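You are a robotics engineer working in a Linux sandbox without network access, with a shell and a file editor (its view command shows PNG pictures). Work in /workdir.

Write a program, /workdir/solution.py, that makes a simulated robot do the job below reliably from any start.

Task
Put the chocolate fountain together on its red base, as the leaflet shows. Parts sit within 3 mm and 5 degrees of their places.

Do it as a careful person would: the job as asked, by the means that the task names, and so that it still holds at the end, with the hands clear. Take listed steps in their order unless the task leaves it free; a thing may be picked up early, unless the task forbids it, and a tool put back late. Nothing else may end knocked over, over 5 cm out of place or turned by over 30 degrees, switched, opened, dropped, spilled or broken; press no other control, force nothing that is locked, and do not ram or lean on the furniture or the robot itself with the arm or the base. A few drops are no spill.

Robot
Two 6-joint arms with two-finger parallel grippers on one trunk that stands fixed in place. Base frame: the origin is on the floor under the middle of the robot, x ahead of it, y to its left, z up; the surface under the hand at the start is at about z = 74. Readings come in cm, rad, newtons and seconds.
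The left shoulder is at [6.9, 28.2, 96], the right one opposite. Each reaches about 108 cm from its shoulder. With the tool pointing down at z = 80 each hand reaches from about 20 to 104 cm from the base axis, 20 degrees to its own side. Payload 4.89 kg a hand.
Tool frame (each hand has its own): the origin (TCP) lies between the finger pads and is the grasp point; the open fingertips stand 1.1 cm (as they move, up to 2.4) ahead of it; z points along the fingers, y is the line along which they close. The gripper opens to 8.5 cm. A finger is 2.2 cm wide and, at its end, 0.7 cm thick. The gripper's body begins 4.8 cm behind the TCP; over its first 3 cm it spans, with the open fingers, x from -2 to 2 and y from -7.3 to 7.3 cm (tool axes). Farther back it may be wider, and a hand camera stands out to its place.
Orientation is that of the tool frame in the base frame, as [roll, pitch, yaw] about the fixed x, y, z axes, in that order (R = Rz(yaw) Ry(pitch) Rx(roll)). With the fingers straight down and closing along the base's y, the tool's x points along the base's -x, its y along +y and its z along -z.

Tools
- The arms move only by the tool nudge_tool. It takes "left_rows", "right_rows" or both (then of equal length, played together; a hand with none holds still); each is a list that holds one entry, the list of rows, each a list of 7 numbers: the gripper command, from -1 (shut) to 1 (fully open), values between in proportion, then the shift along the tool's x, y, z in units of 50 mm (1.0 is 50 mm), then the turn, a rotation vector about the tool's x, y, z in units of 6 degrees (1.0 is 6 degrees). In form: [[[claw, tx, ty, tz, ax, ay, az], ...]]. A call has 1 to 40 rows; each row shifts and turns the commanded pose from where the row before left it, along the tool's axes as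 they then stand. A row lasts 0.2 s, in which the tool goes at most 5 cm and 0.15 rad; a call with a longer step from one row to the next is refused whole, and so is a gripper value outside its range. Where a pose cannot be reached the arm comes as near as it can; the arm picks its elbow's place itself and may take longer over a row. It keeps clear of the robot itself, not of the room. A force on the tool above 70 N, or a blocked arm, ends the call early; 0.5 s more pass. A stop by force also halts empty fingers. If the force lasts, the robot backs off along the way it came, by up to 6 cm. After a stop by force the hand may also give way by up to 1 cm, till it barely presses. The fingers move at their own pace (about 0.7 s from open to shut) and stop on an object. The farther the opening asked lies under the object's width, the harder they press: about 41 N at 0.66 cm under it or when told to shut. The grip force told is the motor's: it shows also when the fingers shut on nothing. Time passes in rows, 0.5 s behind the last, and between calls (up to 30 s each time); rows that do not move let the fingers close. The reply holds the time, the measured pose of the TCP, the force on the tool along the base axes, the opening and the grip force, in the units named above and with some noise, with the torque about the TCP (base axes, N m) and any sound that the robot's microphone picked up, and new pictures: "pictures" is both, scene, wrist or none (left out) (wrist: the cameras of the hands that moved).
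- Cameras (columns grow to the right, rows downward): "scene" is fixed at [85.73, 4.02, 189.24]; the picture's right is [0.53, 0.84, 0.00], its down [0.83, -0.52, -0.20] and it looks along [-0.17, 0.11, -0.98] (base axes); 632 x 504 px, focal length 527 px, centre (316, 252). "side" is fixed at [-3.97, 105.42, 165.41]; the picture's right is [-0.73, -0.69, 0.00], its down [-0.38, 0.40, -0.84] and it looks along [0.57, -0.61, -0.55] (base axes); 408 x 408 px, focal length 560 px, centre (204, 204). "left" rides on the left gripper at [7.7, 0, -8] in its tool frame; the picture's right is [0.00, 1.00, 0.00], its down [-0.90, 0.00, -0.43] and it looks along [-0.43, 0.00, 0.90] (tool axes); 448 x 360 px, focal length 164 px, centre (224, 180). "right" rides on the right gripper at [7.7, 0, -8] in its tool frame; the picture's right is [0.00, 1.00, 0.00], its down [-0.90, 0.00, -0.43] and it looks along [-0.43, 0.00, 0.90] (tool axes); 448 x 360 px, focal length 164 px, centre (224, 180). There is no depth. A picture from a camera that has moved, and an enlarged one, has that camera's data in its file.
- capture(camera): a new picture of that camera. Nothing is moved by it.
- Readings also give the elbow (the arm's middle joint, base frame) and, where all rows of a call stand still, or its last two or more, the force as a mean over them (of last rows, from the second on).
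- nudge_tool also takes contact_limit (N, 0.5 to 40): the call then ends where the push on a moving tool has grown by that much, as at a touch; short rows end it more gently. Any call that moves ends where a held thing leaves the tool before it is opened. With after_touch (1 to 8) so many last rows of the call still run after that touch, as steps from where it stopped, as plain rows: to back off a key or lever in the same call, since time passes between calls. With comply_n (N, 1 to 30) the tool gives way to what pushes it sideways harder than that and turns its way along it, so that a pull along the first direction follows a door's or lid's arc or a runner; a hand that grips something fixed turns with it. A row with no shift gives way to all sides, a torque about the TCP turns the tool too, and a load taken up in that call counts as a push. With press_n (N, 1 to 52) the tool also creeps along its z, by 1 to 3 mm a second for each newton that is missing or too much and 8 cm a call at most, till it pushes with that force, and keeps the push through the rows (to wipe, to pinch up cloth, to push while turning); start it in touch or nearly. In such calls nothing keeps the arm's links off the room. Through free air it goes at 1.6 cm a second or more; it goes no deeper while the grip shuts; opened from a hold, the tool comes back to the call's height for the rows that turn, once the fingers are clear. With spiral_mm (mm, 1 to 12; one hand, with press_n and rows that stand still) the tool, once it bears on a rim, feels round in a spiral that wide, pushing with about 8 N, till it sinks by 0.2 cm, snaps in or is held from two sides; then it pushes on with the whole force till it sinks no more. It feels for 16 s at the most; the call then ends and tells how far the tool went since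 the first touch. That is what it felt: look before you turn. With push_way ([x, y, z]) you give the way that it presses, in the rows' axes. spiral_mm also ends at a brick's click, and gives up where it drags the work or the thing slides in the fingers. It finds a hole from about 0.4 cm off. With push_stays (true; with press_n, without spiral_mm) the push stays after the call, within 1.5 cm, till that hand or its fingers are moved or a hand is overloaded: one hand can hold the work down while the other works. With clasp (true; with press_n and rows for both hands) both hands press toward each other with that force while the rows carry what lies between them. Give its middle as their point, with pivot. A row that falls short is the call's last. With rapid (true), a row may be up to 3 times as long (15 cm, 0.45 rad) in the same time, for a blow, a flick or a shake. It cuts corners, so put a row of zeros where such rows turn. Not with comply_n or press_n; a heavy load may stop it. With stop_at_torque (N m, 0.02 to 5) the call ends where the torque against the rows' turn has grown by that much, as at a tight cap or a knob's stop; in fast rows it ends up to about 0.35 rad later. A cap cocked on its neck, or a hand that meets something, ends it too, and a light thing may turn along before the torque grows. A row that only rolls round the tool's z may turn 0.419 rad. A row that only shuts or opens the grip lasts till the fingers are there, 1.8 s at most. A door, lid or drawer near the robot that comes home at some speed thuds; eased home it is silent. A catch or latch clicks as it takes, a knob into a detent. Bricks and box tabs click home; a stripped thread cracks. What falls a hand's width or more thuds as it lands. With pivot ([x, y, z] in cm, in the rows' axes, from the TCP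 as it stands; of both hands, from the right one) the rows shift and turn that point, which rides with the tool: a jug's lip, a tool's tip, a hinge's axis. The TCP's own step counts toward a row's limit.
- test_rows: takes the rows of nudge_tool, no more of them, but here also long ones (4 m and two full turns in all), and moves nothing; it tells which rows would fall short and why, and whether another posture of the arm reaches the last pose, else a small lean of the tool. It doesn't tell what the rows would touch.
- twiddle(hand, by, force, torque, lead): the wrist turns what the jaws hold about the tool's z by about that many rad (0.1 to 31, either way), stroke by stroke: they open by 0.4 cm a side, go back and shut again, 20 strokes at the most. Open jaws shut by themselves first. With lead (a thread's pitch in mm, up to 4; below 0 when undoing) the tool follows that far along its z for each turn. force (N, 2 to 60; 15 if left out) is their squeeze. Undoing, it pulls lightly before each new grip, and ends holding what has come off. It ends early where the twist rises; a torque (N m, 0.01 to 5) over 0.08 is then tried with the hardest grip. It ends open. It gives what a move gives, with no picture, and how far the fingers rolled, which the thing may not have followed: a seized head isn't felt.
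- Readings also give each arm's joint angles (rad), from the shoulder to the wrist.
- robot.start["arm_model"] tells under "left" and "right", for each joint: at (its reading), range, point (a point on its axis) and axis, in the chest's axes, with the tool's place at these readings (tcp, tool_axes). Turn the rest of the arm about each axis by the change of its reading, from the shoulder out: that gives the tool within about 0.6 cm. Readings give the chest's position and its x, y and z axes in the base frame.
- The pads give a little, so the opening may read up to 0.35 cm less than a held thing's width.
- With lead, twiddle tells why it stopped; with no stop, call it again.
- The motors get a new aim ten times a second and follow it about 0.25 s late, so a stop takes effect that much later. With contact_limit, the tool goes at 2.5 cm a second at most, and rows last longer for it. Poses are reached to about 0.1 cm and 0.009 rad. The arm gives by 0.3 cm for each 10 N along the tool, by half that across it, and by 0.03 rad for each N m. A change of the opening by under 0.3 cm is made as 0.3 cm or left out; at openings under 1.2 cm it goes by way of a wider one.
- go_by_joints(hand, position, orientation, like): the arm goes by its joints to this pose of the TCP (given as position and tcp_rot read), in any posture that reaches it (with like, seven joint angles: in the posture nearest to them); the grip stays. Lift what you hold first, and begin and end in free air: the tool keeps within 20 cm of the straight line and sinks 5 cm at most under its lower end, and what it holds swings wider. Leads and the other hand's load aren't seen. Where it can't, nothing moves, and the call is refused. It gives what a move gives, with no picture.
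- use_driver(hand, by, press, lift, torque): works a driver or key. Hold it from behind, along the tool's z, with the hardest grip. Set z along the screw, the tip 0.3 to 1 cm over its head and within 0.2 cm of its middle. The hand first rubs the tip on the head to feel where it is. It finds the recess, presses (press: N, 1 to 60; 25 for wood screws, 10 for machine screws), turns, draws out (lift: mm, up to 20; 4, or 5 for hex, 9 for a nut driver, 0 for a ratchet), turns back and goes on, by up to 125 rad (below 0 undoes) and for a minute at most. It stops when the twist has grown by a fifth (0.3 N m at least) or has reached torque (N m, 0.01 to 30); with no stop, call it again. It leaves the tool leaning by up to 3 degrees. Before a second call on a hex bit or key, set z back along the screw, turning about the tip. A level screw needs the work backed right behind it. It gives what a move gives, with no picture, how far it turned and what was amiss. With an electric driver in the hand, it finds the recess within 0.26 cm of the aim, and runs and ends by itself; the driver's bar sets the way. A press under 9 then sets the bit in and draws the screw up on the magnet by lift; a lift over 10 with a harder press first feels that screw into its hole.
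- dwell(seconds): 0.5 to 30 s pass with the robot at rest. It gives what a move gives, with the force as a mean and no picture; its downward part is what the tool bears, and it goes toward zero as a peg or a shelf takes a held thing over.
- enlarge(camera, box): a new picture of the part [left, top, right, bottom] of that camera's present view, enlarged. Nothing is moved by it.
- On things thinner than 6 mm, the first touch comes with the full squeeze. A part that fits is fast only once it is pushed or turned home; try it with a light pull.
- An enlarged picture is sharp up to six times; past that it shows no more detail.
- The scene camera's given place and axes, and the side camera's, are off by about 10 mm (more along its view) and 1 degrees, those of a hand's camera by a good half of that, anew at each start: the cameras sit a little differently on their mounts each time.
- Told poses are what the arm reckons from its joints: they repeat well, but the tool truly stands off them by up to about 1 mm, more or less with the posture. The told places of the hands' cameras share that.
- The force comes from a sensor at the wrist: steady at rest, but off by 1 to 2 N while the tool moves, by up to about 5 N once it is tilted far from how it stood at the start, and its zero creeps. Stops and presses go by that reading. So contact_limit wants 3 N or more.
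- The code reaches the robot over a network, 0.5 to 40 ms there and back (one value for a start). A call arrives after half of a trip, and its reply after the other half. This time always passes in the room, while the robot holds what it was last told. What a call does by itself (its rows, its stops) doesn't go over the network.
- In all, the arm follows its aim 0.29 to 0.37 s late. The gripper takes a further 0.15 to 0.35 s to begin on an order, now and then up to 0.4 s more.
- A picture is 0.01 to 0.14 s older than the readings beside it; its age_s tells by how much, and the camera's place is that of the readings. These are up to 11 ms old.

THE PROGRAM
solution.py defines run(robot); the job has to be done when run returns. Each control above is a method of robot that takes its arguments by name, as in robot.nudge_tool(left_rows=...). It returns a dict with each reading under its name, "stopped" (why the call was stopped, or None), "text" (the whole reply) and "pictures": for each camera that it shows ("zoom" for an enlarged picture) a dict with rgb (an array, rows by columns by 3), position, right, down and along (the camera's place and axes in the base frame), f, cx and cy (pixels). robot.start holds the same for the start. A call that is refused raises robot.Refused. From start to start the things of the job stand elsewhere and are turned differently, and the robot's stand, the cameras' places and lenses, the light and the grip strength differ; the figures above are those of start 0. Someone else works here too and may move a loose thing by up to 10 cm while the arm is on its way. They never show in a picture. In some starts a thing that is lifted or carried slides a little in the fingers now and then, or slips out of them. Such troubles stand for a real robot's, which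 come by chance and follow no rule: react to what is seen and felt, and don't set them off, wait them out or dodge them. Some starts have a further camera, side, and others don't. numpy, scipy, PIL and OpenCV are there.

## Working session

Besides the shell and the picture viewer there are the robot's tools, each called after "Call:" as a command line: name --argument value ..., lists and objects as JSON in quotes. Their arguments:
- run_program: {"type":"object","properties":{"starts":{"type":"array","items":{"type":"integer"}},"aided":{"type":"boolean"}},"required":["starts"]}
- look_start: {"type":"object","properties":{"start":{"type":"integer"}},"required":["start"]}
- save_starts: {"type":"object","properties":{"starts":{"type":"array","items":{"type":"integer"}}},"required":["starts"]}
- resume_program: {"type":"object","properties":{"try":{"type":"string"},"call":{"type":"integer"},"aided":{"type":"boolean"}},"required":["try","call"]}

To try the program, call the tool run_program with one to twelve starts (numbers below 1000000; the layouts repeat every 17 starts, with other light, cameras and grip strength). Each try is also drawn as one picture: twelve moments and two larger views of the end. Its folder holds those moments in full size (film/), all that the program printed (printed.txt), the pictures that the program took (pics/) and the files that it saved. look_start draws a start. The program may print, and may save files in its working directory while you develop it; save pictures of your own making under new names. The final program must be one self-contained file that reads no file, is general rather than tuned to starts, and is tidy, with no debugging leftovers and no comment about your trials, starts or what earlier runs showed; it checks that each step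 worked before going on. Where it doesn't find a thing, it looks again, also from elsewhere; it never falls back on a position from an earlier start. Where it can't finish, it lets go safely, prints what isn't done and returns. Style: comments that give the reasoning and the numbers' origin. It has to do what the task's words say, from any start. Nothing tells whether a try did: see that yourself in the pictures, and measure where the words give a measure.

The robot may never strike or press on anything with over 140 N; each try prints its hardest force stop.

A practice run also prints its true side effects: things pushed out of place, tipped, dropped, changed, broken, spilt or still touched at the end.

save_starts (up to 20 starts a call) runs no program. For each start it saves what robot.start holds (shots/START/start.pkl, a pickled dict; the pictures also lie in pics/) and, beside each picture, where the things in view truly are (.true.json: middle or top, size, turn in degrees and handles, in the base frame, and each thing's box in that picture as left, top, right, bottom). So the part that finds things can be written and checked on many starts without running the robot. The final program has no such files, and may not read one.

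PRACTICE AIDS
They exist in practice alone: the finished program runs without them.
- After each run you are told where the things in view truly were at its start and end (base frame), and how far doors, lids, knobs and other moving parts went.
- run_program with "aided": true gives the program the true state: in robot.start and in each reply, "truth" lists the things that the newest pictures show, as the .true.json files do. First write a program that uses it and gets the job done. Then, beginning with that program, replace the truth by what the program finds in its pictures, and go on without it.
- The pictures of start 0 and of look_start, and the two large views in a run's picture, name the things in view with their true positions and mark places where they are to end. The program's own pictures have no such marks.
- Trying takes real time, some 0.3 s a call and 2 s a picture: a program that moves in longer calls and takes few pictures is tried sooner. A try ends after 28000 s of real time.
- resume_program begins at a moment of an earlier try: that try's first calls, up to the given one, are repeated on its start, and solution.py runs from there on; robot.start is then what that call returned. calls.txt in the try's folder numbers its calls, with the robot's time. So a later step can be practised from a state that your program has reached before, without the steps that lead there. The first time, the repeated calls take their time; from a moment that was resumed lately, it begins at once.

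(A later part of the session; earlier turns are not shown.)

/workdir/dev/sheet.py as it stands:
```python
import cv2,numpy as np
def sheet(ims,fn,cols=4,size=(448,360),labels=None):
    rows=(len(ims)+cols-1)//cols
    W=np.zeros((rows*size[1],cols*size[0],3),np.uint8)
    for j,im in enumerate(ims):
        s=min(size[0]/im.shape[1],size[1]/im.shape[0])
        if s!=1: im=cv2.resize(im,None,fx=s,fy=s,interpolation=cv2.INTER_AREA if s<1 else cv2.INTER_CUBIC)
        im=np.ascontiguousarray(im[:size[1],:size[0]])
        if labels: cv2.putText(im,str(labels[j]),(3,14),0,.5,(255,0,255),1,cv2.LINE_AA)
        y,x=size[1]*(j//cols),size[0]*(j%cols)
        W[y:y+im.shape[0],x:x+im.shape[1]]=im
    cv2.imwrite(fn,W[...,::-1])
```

```bash
cd /workdir && cat src/60_plan.py src/65_survey.py
```

```text
# ---------------------------------------------------------------------------------------------
# Planning grips and ways
# ---------------------------------------------------------------------------------------------

DOWN = np.diag([1.0, -1.0, -1.0])       # a tool pointing down, its camera toward x
SPINS = Pose(np.zeros((24, 3)), turn(np.radians(np.arange(0, 360, 15))[:, None] * UP))
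BACK_OFF = 9.0          # a grip is looked at from this far
LIFT = 5.0              # straight up after a grip: the auger's peg is 2 cm long
CRUISE = 95.0           # the tallest loose part ends at 92.6
CARRY = 82.0            # the flat ones end at 80

# tool: the tool's pose in the thing's frame.  width: of the wall that it holds.
Grip = namedtuple("Grip", "tool width cost")


def grips(thing):
    """Ways to hold a thing by its walls, from along its axis to across it."""
    # A long part is best seen, and hangs best, in line with the tool.  For a ring a lean of
    # 45 degrees puts the camera on its axis, to look through it at what it goes on.
    best = 0.0 if thing.shape.height > 8 else np.radians(45)
    for rank, (radius, low, high) in enumerate(thing.walls):
        for lean in np.radians(np.arange(-110, 111, 10)):       # above zero the camera is on top
            axes = turn([0, -lean, 0]) @ DOWN
            # The tips reach past the axis, by less on a wall so thin that they would meet the table.
            past = min(1.1, 0.55 * radius) if abs(lean) > 0.5 else 1.1
            # The pad's lowest corner (it is 2.2 wide) stays 0.25 above the wall's foot.
            height = max((low + high) / 2, low + 0.25 + past * abs(np.cos(lean)) + 1.1 * abs(np.sin(lean)))
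            place = height * UP - (fingertip(2 * radius) - past) * axes[:, 2]
            yield Grip(Pose(place, axes), 2 * radius, 0.3 * rank + 0.8 * abs(lean - best))


def gape(grip):
    """The opening for coming and going: 1 cm to spare on each side."""
    return min(grip.width + 2.0, OPEN)


def backed_off(tool, by=BACK_OFF):
    """Halfway between up and backward: the fingers part from the thing, and the camera sees it."""
    return tool.shifted(by * unit(UP - tool.z))


class Planner(Bench):
    def gaps(self, hand, q, balls, obstacles, floor=True):
        """For each row of joint angles: the least gap, beyond the room to keep, to the obstacles."""
        centres, radii, keep = hand.balls(q, balls)
        gaps = np.full(centres.shape[:2], 50.0)
        if floor:
            beside = (np.abs(self.board.into(centres)[..., :2]) - BOARD_HALF - 0.5).max(-1)
            gaps = np.minimum(centres[..., 2] - TABLE, np.maximum(centres[..., 2] - BOARD, beside))
        for shape, pose in obstacles:
            gaps = np.minimum(gaps, shape.distance(pose.into(centres)))
        return (gaps - radii - keep).min(1)

    def strangers(self, hand, *but):
        """The things, and the other arm's hand and forearm at rest, as obstacles for this hand."""
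        other = self.hands[hand is self.hands[0]]
        centres = np.vstack([other.rest.out(np.outer([-2, -12, -22, -32], UP)),
                             other.frames(other.joints(other.rest)[0])[1][0, :9:2]])
        return self.others(*but) + [(Balls(centres, 11.0), Pose([0, 0, 0]))]

    def stance(self, hand, thing, grip, pose, rise, like=None):
        """The best (cost, tool pose) for this grip on the thing at pose, or None.

        The open hand has to come and go, and the shut one to go straight up by rise.
        """
        across = unit(np.cross(pose.z, UP + [1e-3, 0, 0]))      # so that one spin closes level
        tools = Pose(pose.p, np.c_[np.cross(across, pose.z), across, pose.z]) @ SPINS @ grip.tool
        ways = ([backed_off(tools, by) for by in (0, 1.5, 4, BACK_OFF)]
                + [tools.shifted(by * UP) for by in np.linspace(0, rise, 4)])
        q, slack = map(np.array, zip(*map(hand.joints, ways)))
        slack, tilt = slack.min(0), np.abs(tools.R[:, 2, 1])
        fit_for = np.flatnonzero((slack > 0) & (tilt < 0.45))
        # The part and the stack that it goes on are measured closely; the rest less so.
        near = [thing] + [other for other in self.things.values() if other.seated and other.pose
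                          and np.linalg.norm((other.pose.p - pose.p)[:2]) < 2]
        stack, itself = [(other.shape, other.pose) for other in near[1:]], [(thing.shape, pose)]
        wide, shut = hand_balls(gape(grip)), hand_balls(grip.width + 0.3)
        if hand.load is thing:
            itself = []
        checks = [(0, shut, stack + itself), (0, wide, stack + itself), (1, wide, stack + itself),
                  (2, wide, stack + itself), (5, shut, stack), (6, shut, stack), (7, shut, stack)]
        for way, balls, obstacles in checks:
            if len(fit_for):
                fit_for = fit_for[self.gaps(hand, q[way, fit_for], balls, obstacles) > 0]
        if not len(fit_for):
            return None
        gaps = self.gaps(hand, q[[0, 2, 3, 5, 7]][:, fit_for].reshape(-1, 6), wide,
                         self.strangers(hand, *near), False).reshape(5, -1).min(0)
        behind_pads = self.gaps(hand, q[0, fit_for], wide[wide[:, 4] > 0.2], stack + itself)
        costs = 0.0 if like is None else np.linalg.norm(tools.R[fit_for] - like.R, axis=(1, 2))
        costs += (2.0 * np.exp(-gaps / 0.8) + np.exp(-behind_pads / 0.4)
                 + 0.6 * np.exp(-slack[fit_for] / 0.15) + tilt[fit_for]
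                 + 0.08 * np.abs(q[0, fit_for] - hand.q)[:, 3:].sum(1)
                 + 0.02 * np.maximum(-hand.side * pose.p[1], 0) + 99 * (gaps < 0.1))
        return (costs.min(), tools[fit_for[costs.argmin()]]) if costs.min() < 99 else None

    def holds(self, thing, pose, rise, choices):
        """The cost of each of the choices (hand, grip) that can hold the thing at pose."""
        costs = {}
        for hand, grip in choices:
            # Held far from its middle, a lying part swings down between the pads.
            lever = abs(grip.tool.p[2] - thing.shape.middle[2]) * np.sin(angle(pose.z, UP))
            stance = lever < 5.0 and self.stance(hand, thing, grip, pose, rise)
            if stance:
                costs[hand, grip] = stance[0] + 0.25 * lever
        return costs

    def seat_of(self, thing):
        seat = SEATS[thing.name]
        return Pose(self.things[seat.guide].pose.p + seat.height * UP)

    def clearing(self, thing):
        """How far a thing has to go straight up before it may go sideways."""
        way = self.seat_of(thing).p - thing.pose.p
        on_stack = np.linalg.norm(way[:2]) < 2.5
        return max(LIFT, on_stack * (way[2] + SEATS[thing.name].free + 2.0))

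    def resting_places(self, thing):
        """Poses in which the thing could be put down, at a few open spots within easy reach."""
        spots = self.table(3.0, 12.0).reshape(-1, 3)
        spots = spots[(self.floor(spots, 10.0) == self.floor(spots, -10.0)) & (spots[:, 0] > 42)]
        room = np.min([shape.distance(pose.into(spots + 2 * UP)) for shape, pose in self.others(thing)], 0)
        merit = np.minimum(room, 16) - 0.1 * np.hypot(spots[:, 0] - 60, spots[:, 1] - 0.5 * thing.middle[1])
        for index in best_apart(spots[room > 5], merit[room > 5], 3, 15.0):
            for lean, height in thing.rests:
                for way in np.radians(np.arange(0, 360, 30 if 0.1 < lean < 3.0 else 360)):
                    yield posed(thing.shape, spots[room > 5][index] + height * UP,
                                np.sin(lean) * heading(way) + np.cos(lean) * UP)

    def plan(self, thing):
        """The hand and the grip to take a thing with, and a stopover unless that grip can seat it."""
        def cheapest(first, second):
            return min(((first[choice] + second[choice] + choice[1].cost, choice)
                        for choice in first if choice in second), key=lambda item: item[0],
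                       default=(np.inf, None))

        choices = [(hand, grip) for grip in grips(thing) for hand in self.hands]
        start = self.holds(thing, thing.pose, self.clearing(thing), choices)
        goal = self.holds(thing, self.seat_of(thing), SEATS[thing.name].free + 2.0, choices)
        best = (*cheapest(start, goal), None)
        if best[1] is None:
            for pose in self.resting_places(thing):
                there = self.holds(thing, pose, LIFT, {**start, **goal})
                (cost, choice), (onward, _) = cheapest(start, there), cheapest(there, goal)
                if angle(pose.z, UP) < angle(thing.pose.z, UP) - 1.0:
                    onward = min(onward, 20.0)      # an overturned part is righted in two goes
                if cost + onward < best[0]:
                    best = cost + onward, choice, pose
        if best[1] is None:
            raise Mishap(f"no hand can take the {thing.name} to its seat")
        return (*best[1], best[2])

    def filling(self, hand):
        """The balls of the hand and of what it holds."""
        balls = hand_balls(hand.opening)
        if hand.load:
            load = hand.load.shape.balls()
            balls = np.vstack([balls, np.c_[hand.held.out(load[:, :3]), load[:, 3:]]])
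        return balls

    def route(self, hand, goal):
        """The corners, as joint angles, of a clear way to the goal: up, across and down."""
        balls, obstacles = self.filling(hand), self.strangers(hand, hand.load)
        first, last = hand.joints(hand.aim)[0], hand.joints(goal)[0]
        ends = self.gaps(hand, np.array([first, last]), balls, obstacles)

        def cost(way):
            """Its length, with narrow places counted many times over."""
            q = np.vstack([np.linspace(a, b, 16) for a, b in zip(way, way[1:])])
            tools, gaps = hand.frames(q)[0], self.gaps(hand, q, balls, obstacles)
            # Near its ends a way may be as narrow as it is there.
            needed = np.minimum.reduce([np.full(len(q), 1.5)] + [
                end - 0.3 + 0.1 * np.linalg.norm(tools.p - pose.p, axis=1)
                for end, pose in zip(ends, (hand.aim, goal))])
            steps = np.linalg.norm(np.diff(tools.p, axis=0), axis=1)
            price = 1 + 20 * np.exp(-np.maximum(gaps, 0) / 1.5)
            if hand.load:       # should it fall, the lower the better
                price += 0.15 * ((tools @ hand.held @ Pose(hand.load.shape.middle)).p[:, 2] - TABLE)
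            return steps @ price[1:] + 1e6 * (gaps < needed).any()

        def raised(pose, height):
            """With all of the hand above height: straight up, or aside if room or reach demand it."""
            rise = max(height - (pose.out(balls[:, :3])[:, 2] - balls[:, 3]).min(), 0)
            asides = np.vstack([np.outer([0, 4, 8, 14, 20], unit(hand.shoulder - pose.p)),
                                5 * heading(np.arange(6) * np.pi / 3)])
            q, slack = hand.joints(Pose(pose.p + rise * UP + asides, np.tile(pose.R, (len(asides), 1, 1))))
            start = hand.joints(pose)[0]
            return min(q[slack > -0.05], key=lambda top: cost([start, top]), default=start)

        heights = [CARRY, CARRY + 6] * bool(hand.load) + [CRUISE, CRUISE + 8, CRUISE + 16, CRUISE + 26]
        ups, downs = ([raised(pose, height) for height in heights] for pose in (hand.aim, goal))
        ways = [[first, up, down, last] for up in ups for down in downs]
        ways += [[first, up, (up + down) / 2 - [0, 0.3, 0, 0, 0, 0], down, last] for up, down in zip(ups, downs)]
        back = (hand.aim.p - goal.p) * [1, 1, 0]
        if np.linalg.norm(back) < 16:
            ways.append([first, last])
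        if hand.load:
            # To a high goal a load may stay low, and rise beside the stack.
            for far in (9, 14, 19):
                beside = goal.shifted(min(far, np.linalg.norm(back)) * unit(back))
                low = beside.shifted(min(hand.frames(ups[0])[0].p[0, 2] - goal.p[2], 0) * UP)
                (high, low), slack = hand.joints(Pose([beside.p, low.p], [goal.R] * 2))
                if slack.min() > 0:
                    ways += [[first, ups[0], high, last], [first, ups[0], low, high, last]]
        best = min(ways, key=cost)
        if cost(best) > 1e6:
            raise Mishap(f"the {hand.name} arm has no clear way")
        return best

    def go(self, hand, goal, before_descent=None):
        """Move a hand through free air, the other one being out of the way."""
        for other in self.hands:
            if other is not hand and goal is not hand.rest:
                self.go(other, other.rest)
        far, askew = hand.aim.gap(goal)
        if far > 0.3 or askew > 0.02:
            way = self.route(hand, goal)
            if before_descent and len(way) > 2:
                hand.by_joints(way[:-1])
                before_descent()
                way = way[-2:]
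            hand.by_joints(way)
# ---------------------------------------------------------------------------------------------
# Looking round
# ---------------------------------------------------------------------------------------------

# How far a thing may be from where it is expected: sideways, in height (cm) and in lean (rad).
CLOSE, NEAR, FAR = (0.25, 0.25, 0.03), (0.6, 0.6, 0.08), (1.5, 1.0, 0.08)
GONE = 0.3      # with less support than this a thing is not where it was

# told: the camera's pose as the robot tells it.  seen: the thing's pose in the camera's frame.
Sighting = namedtuple("Sighting", "camera told thing seen")


def adjust(sightings, base):
    """Set the cameras' mounts and the things' poses so that the sightings agree.

    Returns each sighting's misfit, in units of what is usual.
    """
    cameras = list({sighting.camera: None for sighting in sightings})
    things = list({sighting.thing: None for sighting in sightings})

    def unpack(x):
        poses = Pose(x[0::2], turn(x[1::2]))
        return ({camera: poses[i] for i, camera in enumerate(cameras)},
                {thing: poses[-1 - i].shifted(thing.middle) for i, thing in enumerate(things)})

    def misfits(x):
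        mounts, middles = unpack(x.reshape(-1, 3))
        rows = []
        for camera, told, thing, seen in sightings:
            due = (told @ mounts[camera]).inverse() @ middles[thing]
            middle = seen.out(thing.shape.middle)
            off, sight = due.p - middle, unit(middle)
            # The direction to a thing is told better than its distance, and better from near.
            across, along, lean = (0.06, 0.15, 0.008) if camera.hand else (0.1, 1.5, 0.04)
            rows.append(np.r_[np.cross(sight, off) / across, sight @ off / along, (due.z - seen.z) / lean])
        return np.array(rows)

    def all_misfits(x):
        mounts, middles = unpack(x.reshape(-1, 3))
        # The mounts are off by about 1 cm and 1 degree; the base stands flat on the board.
        usual = np.tile([2.0, 2.0, 2.0, 0.03, 0.03, 0.03], len(cameras)), np.full(6 * len(things), 50.0)
        flat = middles.get(base, Pose(base.middle))
        return np.r_[misfits(x).ravel(), x / np.concatenate(usual), flat.z[:2] / 0.003,
                     (flat.p[2] - BOARD - base.shape.middle[2]) / 0.06]

    x = np.zeros(6 * (len(cameras) + len(things)))
    for loss in ("soft_l1", "cauchy"):
        x = least_squares(all_misfits, x, loss=loss, f_scale=1.5, x_scale="jac", max_nfev=40).x
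    worst = np.abs(misfits(x)).max(1)
    mounts, middles = unpack(x.reshape(-1, 3))
    for camera, mount in mounts.items():
        camera.mount = mount
    for thing, middle in middles.items():
        thing.pose = posed(thing.shape, middle.p, middle.z)
    return worst


class Surveyor(Planner):
    def stack(self):
        return [thing for thing in self.things.values() if thing.seated]

    def loose(self):
        return [self.things[name] for name in BY_SIZE if not self.things[name].seated]

    def shift_stack(self, by):
        for thing in self.stack():
            thing.pose = thing.pose.shifted(by * [1, 1, 0])

    def find_stack(self, cameras):
        """Look for the stack within a shove's length of its place, by its widest part."""
        widest = max(self.stack(), key=lambda thing: thing.shape.radius)
        aloft = Thing(widest.name, widest.shape, rests=[(0.0, 0.0)])
        grid = np.mgrid[-11:11:0.4, -11:11:0.4, 0:1].reshape(3, -1).T + widest.middle
        for camera in cameras:
            picture = camera.picture(self.covers(), grid, widest.shape.radius)
            for _, guess in sweep(picture, aloft, grid) if picture else []:
                shift = guess.p - widest.pose.p
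                self.shift_stack(shift)
                pose, support = self.measure(camera, widest, widest.pose, (0.5, 0.2, 0.01))
                self.shift_stack(pose.p - widest.pose.p if support > SURE else -shift)
                if support > SURE:
                    return

    def park(self):
        for hand in self.hands:
            self.go(hand, hand.rest)

    def map_table(self, picture):
        self.board = find_board(picture)
        if self.board is None:
            raise Mishap("the board is not to be seen")
        leaflet = self.things["leaflet"]
        leaflet.pose = find_leaflet(picture, leaflet.shape, self.colours(picture)[1], self.board)

    def survey(self):
        """With the arms out of the way, check every thing's place and look for the lost ones."""
        self.park()
        picture = self.scene.picture(self.covers())
        if self.stack():
            self.find_stack([self.scene])
        for thing in self.loose():
            if thing.pose and self.measure(self.scene, thing, thing.pose, CLOSE)[1] < SURE:
                thing.pose = None
        self.search(picture, [thing for thing in self.loose() if not thing.pose])

    def viewpoints(self, hand, target, count=5):
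        """Poses of the tool, turned as differently as may be, with the camera 30 cm from the target."""
        leans = np.array([(x, y, 0) for x in (-0.4, 0, 0.4) for y in (-0.4, 0, 0.4)])
        axes = (SPINS.R[:, None] @ turn(leans) @ DOWN).reshape(-1, 3, 3)
        cameras = Pose(np.zeros((len(axes), 3)), axes) @ hand.camera.on_tool
        places = target - 30 * cameras.z - cameras.p
        places[:, 2] = np.maximum(places[:, 2], CRUISE + 5)
        q, slack = hand.joints(Pose(places, axes))
        free = (slack > 0.1) & (np.abs(q[:, 5]) < 1.3)
        free[free] = self.gaps(hand, q[free], hand_balls(OPEN), self.strangers(hand)) > 4
        tools, q = Pose(places[free], axes[free]), q[free]
        chosen = [np.abs(q - hand.q).sum(1).argmin()]
        while len(chosen) < count:
            apart = np.linalg.norm(tools.R[:, None] - tools.R[chosen], axis=(2, 3))
            apart += 1.5 * np.linalg.norm(tools.z[:, None] - tools.z[chosen], axis=2)
            chosen.append(apart.min(1).argmax())
        return [tools[i] for i in sorted(chosen, key=lambda i: q[i, 5] * np.sign(-q[chosen[0], 5]))]

    def calibrate(self):
        """Learn how the cameras truly sit, by looking at the three largest things from all sides."""
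        def sight(camera):
            for thing in marks:
                pose, support = self.measure(camera, thing, thing.pose, FAR)
                if support > SURE:
                    view = camera.view()
                    sightings.append(Sighting(camera, view.told, thing, view.pose.inverse() @ pose))

        base, sightings = self.things["base"], []
        marks = [self.things[name] for name in BY_SIZE[:3] if self.things[name].pose]
        picture = self.scene.picture(self.covers())
        before = picture.pose
        sight(self.scene)
        for hand in self.hands:
            for tool in self.viewpoints(hand, base.middle):
                self.go(hand, tool)
                sight(hand.camera)
        misfits = adjust(sightings, base)
        # What the fixed camera has found goes along with its corrected place.
        change = picture.pose @ before.inverse()
        self.map_table(picture)
        for thing in self.things.values():
            if thing.pose and thing not in marks and thing.name != "leaflet":
                thing.pose = self.grounded(thing, change @ thing.pose, picture.pose.p)
        for hand in self.hands:
            views = {sighting.told.p.tobytes() for sighting, misfit in zip(sightings, misfits)
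                     if sighting.camera is hand.camera and misfit < 4}
            if len(views) < 4:
                raise Mishap(f"the {hand.name} camera's views do not agree")

    def see(self, hand, thing, spreads):
        """The pose of a thing in the hand's camera, sought ever farther from where it was."""
        for spread in spreads:
            pose, support = self.measure(hand.camera, thing, thing.pose, spread)
            if support > SURE:
                return posed(thing.shape, pose.out(thing.shape.middle), pose.z, thing.pose)
        raise Mishap(f"the {hand.name} hand does not see the {thing.name}")

    def check_neighbours(self, hand, goal, but):
        """Anything that a shove of 10 cm could have put in the hand's way must still be in its place."""
        covers = self.covers()
        for thing in self.loose():
            if not thing.pose or thing is but or self.gaps(
                    hand, hand.joints(goal)[0], self.filling(hand), [(thing.shape, thing.pose)], False) > 10:
                continue
            shares = {camera: camera.view(covers=covers).share(thing.shape, thing.pose, self.others(thing))
                      for camera in (hand.camera, self.scene)}
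            cameras = [camera for camera, share in shares.items() if share > 0.6]
            if cameras and all(self.measure(camera, thing, thing.pose, NEAR)[1] < GONE for camera in cameras):
                raise Mishap(f"the {thing.name} has been moved")
```

```bash
cd /workdir && cat src/70_job.py dev/debug.py dev/show.sh dev/ms.py
```

```text
# ---------------------------------------------------------------------------------------------
# The job
# ---------------------------------------------------------------------------------------------

TOUCH = 4.0     # N: the force reading is off by up to 2 N while the tool moves
TRIES = 8       # for each part


class Job(Surveyor):
    def begin(self):
        # The hands start well above all the parts, and their way to the rest leads upward.
        for hand in self.hands:
            hand.by_joints([hand.q, hand.joints(hand.rest)[0]])
        self.map_table(self.scene.picture(self.covers()))
        self.survey()
        self.calibrate()
        self.things["base"].seated = True

    def see_at_rest(self, hand, thing, spreads):
        """Measure a loose thing.  If it stands flat, that tells its lean better than a picture."""
        pose = self.see(hand, thing, spreads)
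        if angle(pose.z, UP) < 0.025:
            pose = posed(thing.shape, pose.out(thing.shape.middle), UP, pose)
        thing.pose = pose

    def fetch(self, hand, thing, grip):
        """Take a thing up, and measure how it sits in the fingers."""
        rise = self.clearing(thing)
        tool = self.stance(hand, thing, grip, thing.pose, rise)[1]
        self.go(hand, backed_off(tool), lambda: self.check_neighbours(hand, tool, thing))
        hand.set_opening(gape(grip))
        self.see_at_rest(hand, thing, (NEAR, FAR))
        stance = self.stance(hand, thing, grip, thing.pose, rise, tool)
        if stance is None:
            raise Mishap(f"the {thing.name} does not lie as planned")
        tool, planned = stance[1], thing.pose
        self.go(hand, backed_off(tool))
        hand.straight(backed_off(tool, 3.5))
        # A last look from near, which also shows if it has been moved meanwhile.
        self.see_at_rest(hand, thing, (CLOSE,))
        tool = thing.pose @ planned.inverse() @ tool
        hand.straight(backed_off(tool, 2.7))
        if hand.straight(tool, 0.5, contact_limit=2 * TOUCH):
            hand.straight(backed_off(tool, 3.5))
            raise Mishap(f"the fingers met something on the way to the {thing.name}")
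        hand.set_opening(0.0)
        if abs(hand.opening - grip.width) > 0.6:
            self.let_go(hand, gape(grip))
            raise Mishap(f"the fingers did not close on the {thing.name}")
        hand.load, hand.held = thing, hand.pose.inverse() @ thing.pose
        if hand.straight(hand.aim.shifted(rise * UP), 1.0):
            raise Mishap(f"the {thing.name} did not come up")
        self.see_load(hand)

    def see_load(self, hand):
        hand.load.pose = self.see(hand, hand.load, (CLOSE, (0.5, 0.5, 0.2)))
        hand.held = hand.pose.inverse() @ hand.load.pose

    def see_guide(self, hand, spread):
        """Measure where the load has to go on; that part's height and plumb axis are known."""
        seat = SEATS[hand.load.name]
        guide = self.things[seat.guide]
        pose, support = self.measure(hand.camera, guide, guide.pose, (spread, 0.1, 0.003))
        if support > SURE:
            entry = (seat.height + seat.tight + seat.mouth) * UP
            self.shift_stack(pose.out(entry) - guide.pose.out(entry))
        return support > SURE

    def lookout(self, hand, hover):
        """The pose at or beside hover from which the load hides least of its guide."""
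        load, guide = hand.load, self.things[SEATS[hand.load.name].guide]
        asides = np.vstack([far * heading(np.arange(8) * np.pi / 4) for far in (4, 8, 12)] + [0 * UP])
        fingers, balls, obstacles = hand_balls(hand.opening), self.filling(hand), self.strangers(hand, load)

        def merit(aside):
            tool = hover.shifted(aside)
            q, slack = hand.joints(tool)
            if aside.any() and (slack < 0 or self.gaps(hand, q, balls, obstacles) < 1.0):
                return -1.0
            view = hand.camera.view(tool, [(Balls(fingers[:, :3], fingers[:, 3]), tool)])
            others = self.others(load, guide) + [(load.shape, tool @ hand.held)]
            return view.share(guide.shape, guide.pose, others) - 0.025 * np.linalg.norm(aside)

        return hover.shifted(max(asides, key=merit))

    def to_seat(self, load):
        """The way from the mouth of the load's bore to where that will be on the seat."""
        mouth = SEATS[load.name].mouth * UP
        return self.seat_of(load).out(mouth) - load.pose.out(mouth)

    def steer(self, hand, height, aside=0.0, step=2.0, **options):
        """Take the load to this height over its seat.

        The arm stays a steady millimetre or so off its aim, so the step is reckoned from the readings.
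        """
        return hand.straight(hand.aim.shifted(self.to_seat(hand.load) + aside + height * UP), step, **options)

    def line_up(self, hand, height):
        """Look at the load and its guide, and bring it plumb over that, at this height over its seat."""
        load = hand.load
        for _ in range(4):
            self.see_load(hand)
            self.see_guide(hand, 0.15)
            way, lean = self.to_seat(load), angle(load.pose.z, UP)
            if lean > 0.012 or np.linalg.norm(way[:2]) > 0.2 or height + way[2] > -0.5:
                # The arm ends most exactly after a straight stretch, so all else comes before that.
                plumb = hand.aim.turned(swing(load.pose.z, UP), load.pose.out(SEATS[load.name].mouth * UP))
                if hand.straight(plumb.shifted(way + (height + 0.8) * UP), 1.5):
                    break
            if lean < 0.04 and np.linalg.norm(way[:2]) < 0.4 and not self.steer(hand, height):
                return
        raise Mishap(f"the {load.name} does not come in line with its seat")

    def slide_on(self, hand):
        """Lower the load through the narrow part of its way.  If it bears on the rim, try beside."""
        load, tight = hand.load, SEATS[hand.load.name].tight
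        rings = [far * heading(np.arange(count) * 2 * np.pi / count) for far, count in ((0.1, 6), (0.2, 10))]
        for aside in np.vstack([0 * UP, *rings]):
            if aside.any():
                self.steer(hand, tight + 1.2, aside)
                self.steer(hand, tight + 0.5, aside)
            free = hand.force
            # The arm gives, so going 3.5 mm too far presses with no more than some 15 N.
            stopped = self.steer(hand, tight - 0.35, aside, 0.5)
            if not stopped and (hand.force - free)[2] < TOUCH:
                above = -self.to_seat(load)[2]
                if not hand.straight(hand.aim.shifted((0.4 - above) * UP), 0.45, contact_limit=2 * TOUCH):
                    hand.straight(hand.aim.shifted(-0.7 * UP), 0.2, contact_limit=TOUCH)
                if self.to_seat(load)[2] > -0.4:
                    return
            if stopped or hand.opening < 0.5:
                break
        raise Mishap(f"the {load.name} does not go down on its seat")

    def let_go(self, hand, opening):
        hand.load = None
        hand.set_opening(opening)
        hand.straight(backed_off(hand.aim, 2.0), 0.7)
        hand.straight(backed_off(hand.aim, BACK_OFF - 2.0))

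    def seat(self, hand):
        """Put the load on its seat and see that it sits."""
        thing, seat = hand.load, SEATS[hand.load.name]
        grip, rise = Grip(hand.held.inverse(), hand.opening, 0), seat.free + 2.0
        stance = self.stance(hand, thing, grip, self.seat_of(thing), rise)
        if stance is None:
            raise Mishap(f"the {thing.name} cannot be seated as it is held")
        self.go(hand, self.lookout(hand, stance[1].shifted((rise + 0.8) * UP)))
        if not (self.see_guide(hand, 0.3) or self.see_guide(hand, 1.0)):
            self.find_stack([hand.camera, self.scene])
            raise Mishap(f"the {seat.guide} was not where it had been")
        self.line_up(hand, rise)
        if self.steer(hand, seat.tight + 1.3, 0.0, 0.5, contact_limit=TOUCH):
            raise Mishap(f"the {thing.name} caught on something")
        self.line_up(hand, seat.tight + 0.5)
        self.slide_on(hand)
        self.let_go(hand, gape(grip))
        thing.pose = self.see(hand, thing, (CLOSE, NEAR))
        if not self.sits(thing):
            raise Mishap(f"the {thing.name} does not sit right")

    def sits(self, thing):
        """Count the thing as seated if it is within the task's 3 mm and 5 degrees of its seat."""
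        off = thing.middle - self.seat_of(thing).out(thing.shape.middle)
        if np.linalg.norm(off) < 0.3 and angle(thing.pose.z, UP) < np.radians(4):
            thing.pose, thing.seated = self.seat_of(thing).shifted(off * [1, 1, 0]), True
        return thing.seated

    def put_down(self, hand, pose):
        thing, grip = hand.load, Grip(hand.held.inverse(), hand.opening, 0)
        stance = self.stance(hand, thing, grip, pose, LIFT)
        if stance is None:
            raise Mishap(f"the {thing.name} cannot be put down as it is held")
        tool = stance[1]
        self.go(hand, tool.shifted(LIFT * UP), lambda: self.check_neighbours(hand, tool, thing))
        self.see_load(hand)
        tool = posed(thing.shape, pose.out(thing.shape.middle), pose.z, thing.pose) @ hand.held.inverse()
        hand.straight(tool.shifted(1.5 * UP))
        hand.straight(tool.shifted(-0.8 * UP), 0.25, contact_limit=TOUCH)
        self.let_go(hand, gape(grip))
        self.see_at_rest(hand, thing, (NEAR, FAR))

    def recover(self):
        for hand in self.hands:
            if hand.load:
                hand.straight(hand.aim.shifted(self.clearing(hand.load) * UP), 0.5, contact_limit=3 * TOUCH)
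                if hand.opening > 0.5:
                    return
                hand.load.pose, hand.load = None, None
        self.survey()

    def assemble(self):
        self.begin()
        for name in SEATS:
            thing, tries = self.things[name], 0
            while not thing.seated:
                try:
                    holders = [hand for hand in self.hands if hand.load]
                    if holders:
                        self.see_load(holders[0])
                        self.seat(holders[0])
                        continue
                    if not thing.pose:
                        raise Mishap(f"the {name} is not to be seen")
                    hand, grip, stopover = self.plan(thing)
                    self.fetch(hand, thing, grip)
                    if stopover:
                        self.put_down(hand, stopover)
                    else:
                        self.seat(hand)
                except Mishap as mishap:
                    print(mishap)
                    tries += 1
                    if tries > 3:
                        raise
                    self.recover()
        self.park()


def run(robot):
    job = Job(robot)
    try:
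        job.assemble()
    except Mishap as mishap:
        print(mishap)
import time as _time, pickle as _pickle, traceback as _tb
np.set_printoptions(precision=2, suppress=True, linewidth=200)
_log_file = open("log.txt", "w")
_state = {"t": 0.0, "n": 0, "truth": {}, "calls": 0, "job": None}
_NAMES = {'fountain base': 'base', 'fountain basin': 'basin', 'spiral auger': 'auger', 'fountain column': 'column', 'large fountain tier': 'large tier', 'medium fountain tier': 'medium tier', 'small fountain tier': 'small tier', 'fountain crown': 'crown'}


def _log(*a):
    print(f"[{_state['t']:6.1f} c{_state['calls']}]", *a, file=_log_file, flush=True)


class _Spy:
    def __init__(self, robot):
        self._r = robot
        self.start, self.Refused = robot.start, robot.Refused

    def __getattr__(self, name):
        f = getattr(self._r, name)

        def call(**kw):
            r = f(**kw)
            _state["calls"] += 1
            _state["t"] = r.get("t", _state["t"])
            _state["last"] = r
            if r.get("truth"):
                tr = r["truth"]
                tr = tr["things"] if isinstance(tr, dict) else tr
                _state["truth"] = {_NAMES.get(t["name"]): t for t in tr}
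            if r.get("stopped"):
                _log("   STOPPED", r["stopped"])
            for line in r.get("text", "").splitlines():
                if "sound" in line.lower() or "heard" in line.lower():
                    _log("   SOUND", line[:200])
            return r
        return call


def _draw(pic, shape, pose, others):
    im = pic.rgb.copy()
    u, n = pic.trace(*pic.edges(shape, pose, others, 7.0))
    if len(u):
        w, wo = pic.nearest_edges(u, n, 2)
        for p, ok in zip(u, (wo > .3) & (np.abs(w) < 1.25)):
            cv2.circle(im, tuple((p * 16).astype(int).tolist()), 14, (0, 255, 0) if ok else (255, 0, 255), -1, cv2.LINE_AA, 4)
    return im, len(u)


_pin_down = pin_down


def pin_down(picture, shape, expected, spread, others=()):
    pose, support = _pin_down(picture, shape, expected, spread, others)
    _state["n"] += 1
    name = next((t.name for t in _state["job"].things.values() if t.shape is shape), "other")
    im, count = _draw(picture, shape, pose, others)
    cv2.imwrite(f"m{_state['n']:03d}.jpg", im[..., ::-1])
    mid = pose.out(shape.middle)
    tr = _state["truth"].get(name)
    extra = f" ERR {mid - tr['centre']} tilt {tr['tilt']}" if tr else ""
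    _log(f"  m{_state['n']:03d} {picture.camera.name} {name} s={support:.2f} n={count} sp={spread[0]} mid={mid} d={mid - expected.out(shape.middle)} ax={100 * pose.z}{extra}")
    names = {id(t.shape): t.name for t in _state["job"].things.values()}
    _pickle.dump(dict(name=name, cam=picture.camera.name, call=_state["calls"], told=(picture.told.p, picture.told.R), mount=(picture.camera.mount.p, picture.camera.mount.R),
                      f=picture.f, centre=picture.centre, png=cv2.imencode(".png", picture.rgb)[1], expected=(expected.p, expected.R), pose=(pose.p, pose.R), spread=spread, support=support,
                      others=[(names.get(id(s)), p.p, p.R) for s, p in others], covers=[(p.out(b.centres), b.radii) for b, p in picture.covers], truth=tr), _meas_file)
    _meas_file.flush()
    return pose, support


_meas_file = open("meas.pkl", "wb")
_follow = Hand.follow


def _follow_logged(self, poses, **options):
    want = poses[-1]
    r = _follow(self, poses, **options)
    _log(f"   {self.name} {len(poses)} rows {options or ''} at {self.pose.p} off {10 * (self.pose.p - want.p)}mm rot {1000 * turn_vector(self.pose.R @ want.R.T)} F {self.force} open {self.opening:.2f} {(r or '')[:25]}", f"miss {10 * _state['job'].to_seat(self.load)}" if self.load else "")
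    return r


Hand.follow = _follow_logged


def _trace(cls, name):
    f = getattr(cls, name)

    def traced(self, *a, **k):
        _state["job"] = self
        _log(name.upper(), *[getattr(x, "name", x if isinstance(x, (int, float)) else "") for x in a])
        t = _time.process_time()
        try:
            r = f(self, *a, **k)
        except Mishap as e:
            _log("MISHAP in", name, e)
            raise
        if name == "plan":
            _log("  plan:", r[0].name, round(np.degrees(np.arctan2(r[1].tool.z[0], -r[1].tool.z[2]))), r[1].width, r[2] and (r[2].p, r[2].z), f"cpu {_time.process_time() - t:.1f}")
        return r
    setattr(cls, name, traced)


for _n in ("begin", "survey", "calibrate", "plan", "fetch", "seat", "line_up", "slide_on", "find_stack", "let_go", "put_down", "recover", "check_neighbours", "park"):
    if hasattr(Job, _n):
        _trace(Job, _n)
_adjust = adjust


def adjust(sightings, base):
    r = _adjust(sightings, base)
    _log("misfits", r)
    for c in {s.camera for s in sightings}:
        _log("mount", c.name, c.mount.p, 1000 * turn_vector(c.mount.R))
    for t in {s.thing for s in sightings}:
        _log("mark", t.name, t.middle, 100 * t.pose.z)
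    return r


_run = run


def run(robot):
    try:
        _run(_Spy(robot))
    except Exception:
        _log(_tb.format_exc())
        print(_tb.format_exc()[-600:])
    _log("END")
#!/bin/sh
# show.sh run pattern before after
grep -n -B${3:-6} -A${4:-3} -E "${2:-MISHAP in (fetch|seat|put_down|plan|begin|calibrate)}" /workdir/runs/$1/log.txt | sed -e 's/contact_limit/cl/; s/  */ /g; s/\[ /[/g; s/STOPPED stopped in row/STOP/; s/; the commanded pose.*//; s/rot \[[^]]*\]//' | cut -c1-${5:-190}
import sys;sys.path.insert(0,'/workdir/dev')
from sheet import *
import glob
ims=[];lab=[]
for a in sys.argv[1:]:
    if '_' in a and ':' not in a and '/' not in a: run=a;continue
    f=f'/workdir/runs/{run}/'+(a if '/' in a else f'm{int(a):03d}.jpg')
    ims.append(cv2.imread(glob.glob(f)[0])[...,::-1]);lab.append(run[-4:]+' '+a)
sheet(ims,'/workdir/pics/a.png',min(3,len(ims)),labels=lab)
```

```bash
cd /workdir && ls runs; grep -h -A3 -E "STOPPED" runs/008_start*/log.txt | grep -v -E "push on|grown" | cut -c1-330 | head -40; echo; grep -h "STOPPED" runs/008_start*/log.txt | cut -c20-220 | sort | uniq -c | sort -rn | head -8; nproc
```

```text
002_start11
003_start0
004_start0
005_start0
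005_start1
005_start2
005_start3
005_start4
005_start5
005_start6
005_start7
005_start8
006_start10
006_start11
006_start12
006_start13
006_start14
006_start15
006_start16
006_start9
007_start0
008_start0
008_start2
008_start5
008_start8
[ 144.5 c111]    STOPPED stopped in row 4 (right hand): the force on the tool changed by as much as was asked; the commanded pose now lies on the row's line, as far along as the tool got
[ 144.5 c111]    right 6 rows {'contact_limit': 4.0} at [71.   10.5  86.37] off [ 0.89 -0.56  4.91]mm rot [-1.69 -1.53 -5.1 ] F [ 1.  -0.5  1.3] open 3.28 stopped in row 4 (right h miss [ 0.02 -0.12 -1.74]
[ 144.5 c111] LET_GO right 5.279999999999999
[ 145.7 c112]    right 1 rows  at [70.99 10.5  86.37] off [-0.1  0.   0. ]mm rot [0. 0. 0.] F [ 0.8 -0.2  0.8] open 5.32  
--
[ 241.6 c171]    STOPPED stopped in row 4 (right hand): the force on the tool changed by as much as was asked; the commanded pose now lies on the row's line, as far along as the tool got
[ 241.6 c171]    right 6 rows {'contact_limit': 4.0} at [71.23 10.04 99.61] off [ 1.31 -0.83  5.85]mm rot [-0.08  4.16  5.65] F [0.4 0.1 0.8] open 3.00 stopped in row 4 (right h miss [-0.99 -0.34 -2.55]
[ 241.6 c171] LET_GO right 5.0
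[ 242.9 c172]    right 1 rows  at [71.24 10.04 99.61] off [0.1 0.  0. ]mm rot [0. 0. 0.] F [0.3 0.2 0.1] open 5.04  
--
[ 303.0 c210]    STOPPED stopped in row 4 (left hand): the force on the tool changed by as much as was asked; the commanded pose now lies on the row's line, as far along as the tool got
[ 303.0 c210]    left 6 rows {'contact_limit': 4.0} at [71.32 10.19 99.77] off [-0.59 -1.22  7.82]mm rot [-5.12 -2.2  -3.36] F [0.3 0.3 0.4] open 3.08 stopped in row 4 (left ha miss [ 0.14  0.7  -2.13]
[ 303.0 c210] LET_GO left 5.08
[ 304.3 c211]    left 1 rows  at [71.24 10.27 99.79] off [-0.8  0.8  0.2]mm rot [-1.4   1.43 -0.02] F [0.  0.1 0.2] open 5.12  
--
[ 363.0 c250]    STOPPED stopped in row 4 (left hand): the force on the tool changed by as much as was asked; the commanded pose now lies on the row's line, as far along as the tool got
[ 363.0 c250]    left 6 rows {'contact_limit': 4.0} at [ 71.27  10.12 100.29] off [-1.95  0.4   6.13]mm rot [ 4.88  4.34 -3.36] F [-0.1  0.5  0.7] open 3.00 stopped in row 4 (left ha miss [ 0.6   0.13 -2.06]
[ 363.0 c250] LET_GO left 5.0
[ 364.4 c251]    left 1 rows  at [ 71.27  10.12 100.29] off [0. 0. 0.]mm rot [0. 0. 0.] F [0.1 0.4 0.3] open 5.04  
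--
[ 423.0 c290]    STOPPED stopped in row 4 (left hand): the force on the tool changed by as much as was asked; the commanded pose now lies on the row's line, as far along as the tool got
[ 423.0 c290]    left 6 rows {'contact_limit': 4.0} at [71.3  10.18 99.61] off [-0.08 -2.12  6.68]mm rot [-10.65  -1.57   5.59] F [0.3 0.3 0.3] open 3.00 stopped in row 4 (left ha miss [-0.1   0.52 -2.29]
[ 423.0 c290] LET_GO left 5.0
[ 424.3 c291]    left 1 rows  at [71.3  10.18 99.61] off [0. 0. 0.]mm rot [0. 0. 0.] F [ 0.3 -0.1  0.5] open 5.04  
--
[ 473.7 c322]    STOPPED stopped in row 5 (left hand): the force on the tool changed by as much as was asked; the commanded pose now lies on the row's line, as far along as the tool got
[ 473.7 c322]    left 6 rows {'contact_limit': 4.0} at [71.99 10.97 91.36] off [0.47 0.05 4.22]mm rot [ 7.09  2.27 -3.22] F [ 0.3  1.3 -1.2] open 5.01 stopped in row 5 (left ha miss [-0.14  0.09 -1.28]
[ 473.7 c322] LET_GO left 7.01
[ 474.9 c323]    left 1 rows  at [71.99 10.97 91.36] off [0. 0. 0.]mm rot [0. 0. 0.] F [ 0.4  1.  -2. ] open 7.03  
--
[ 502.0 c340]    STOPPED stopped in row 6 (left hand): the held thing left the tool; the commanded pose is now the measured one
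[ 502.0 c340]    left 21 rows  at [65.65 44.34 99.7 ] off [-62.24 334.58 -79.45]mm rot [  5.82  -3.79 523.3 ] F [ 0.1  1.2 -1.9] open 0.00 stopped in row 6 (left ha miss [  58.22 -333.64  -43.5 ]
[ 502.0 c340] MISHAP in seat the left arm stopped on its way: stopped in row 6 (left hand): the held thing left the tool; the commanded pose is now the measured one
[ 502.0 c340] RECOVER
--
[ 555.4 c377]    STOPPED stopped in row 5 (left hand): the force on the tool changed by as much as was asked; the commanded pose now lies on the row's line, as far along as the tool got
[ 555.4 c377]    left 6 rows {'contact_limit': 4.0} at [71.23  9.1  95.57] off [ 1.53 -0.92  4.84]mm rot [ 2.71 -0.02  3.66] F [-0.1 -2.   2.8] open 4.45 stopped in row 5 (left ha miss [-0.66 -0.14 -1.57]
[ 555.4 c377] LET_GO left 6.45
[ 556.6 c378]    left 1 rows  at [71.23  9.1  95.57] off [0. 0. 0.]mm rot [0. 0. 0.] F [ 0.  -1.8  2.5] open 6.44  
--

      7 OPPED stopped in row 4 (left hand): the force on the tool changed by as much as was asked; the commanded pose now lies on the row's line, as far along as the tool got
      4 OPPED stopped in row 4 (right hand): the force on the tool changed by as much as was asked; the commanded pose now lies on the row's line, as far along as the tool got
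      3 OPPED stopped in row 5 (left hand): the force on the tool changed by as much as was asked; the commanded pose now lies on the row's line, as far along as the tool got
      1 PPED stopped in row 5 (right hand): the force on the tool changed by as much as was asked; the commanded pose now lies on the row's line, as far along as the tool got
      1 PPED stopped in row 4 (right hand): the force on the tool changed by as much as was asked; the commanded pose now lies on the row's line, as far along as the tool got
      1 PPED stopped in row 4 (left hand): the force on the tool changed by as much as was asked; the commanded pose now lies on the row's line, as far along as the tool got
      1 OPPED stopped in row 6 (right hand): the force on the tool changed by as much as was asked; the commanded pose now lies on the row's line, as far along as the tool got
      1 OPPED stopped in row 6 (left hand): the held thing left the tool; the commanded pose is now the measured one
2
```

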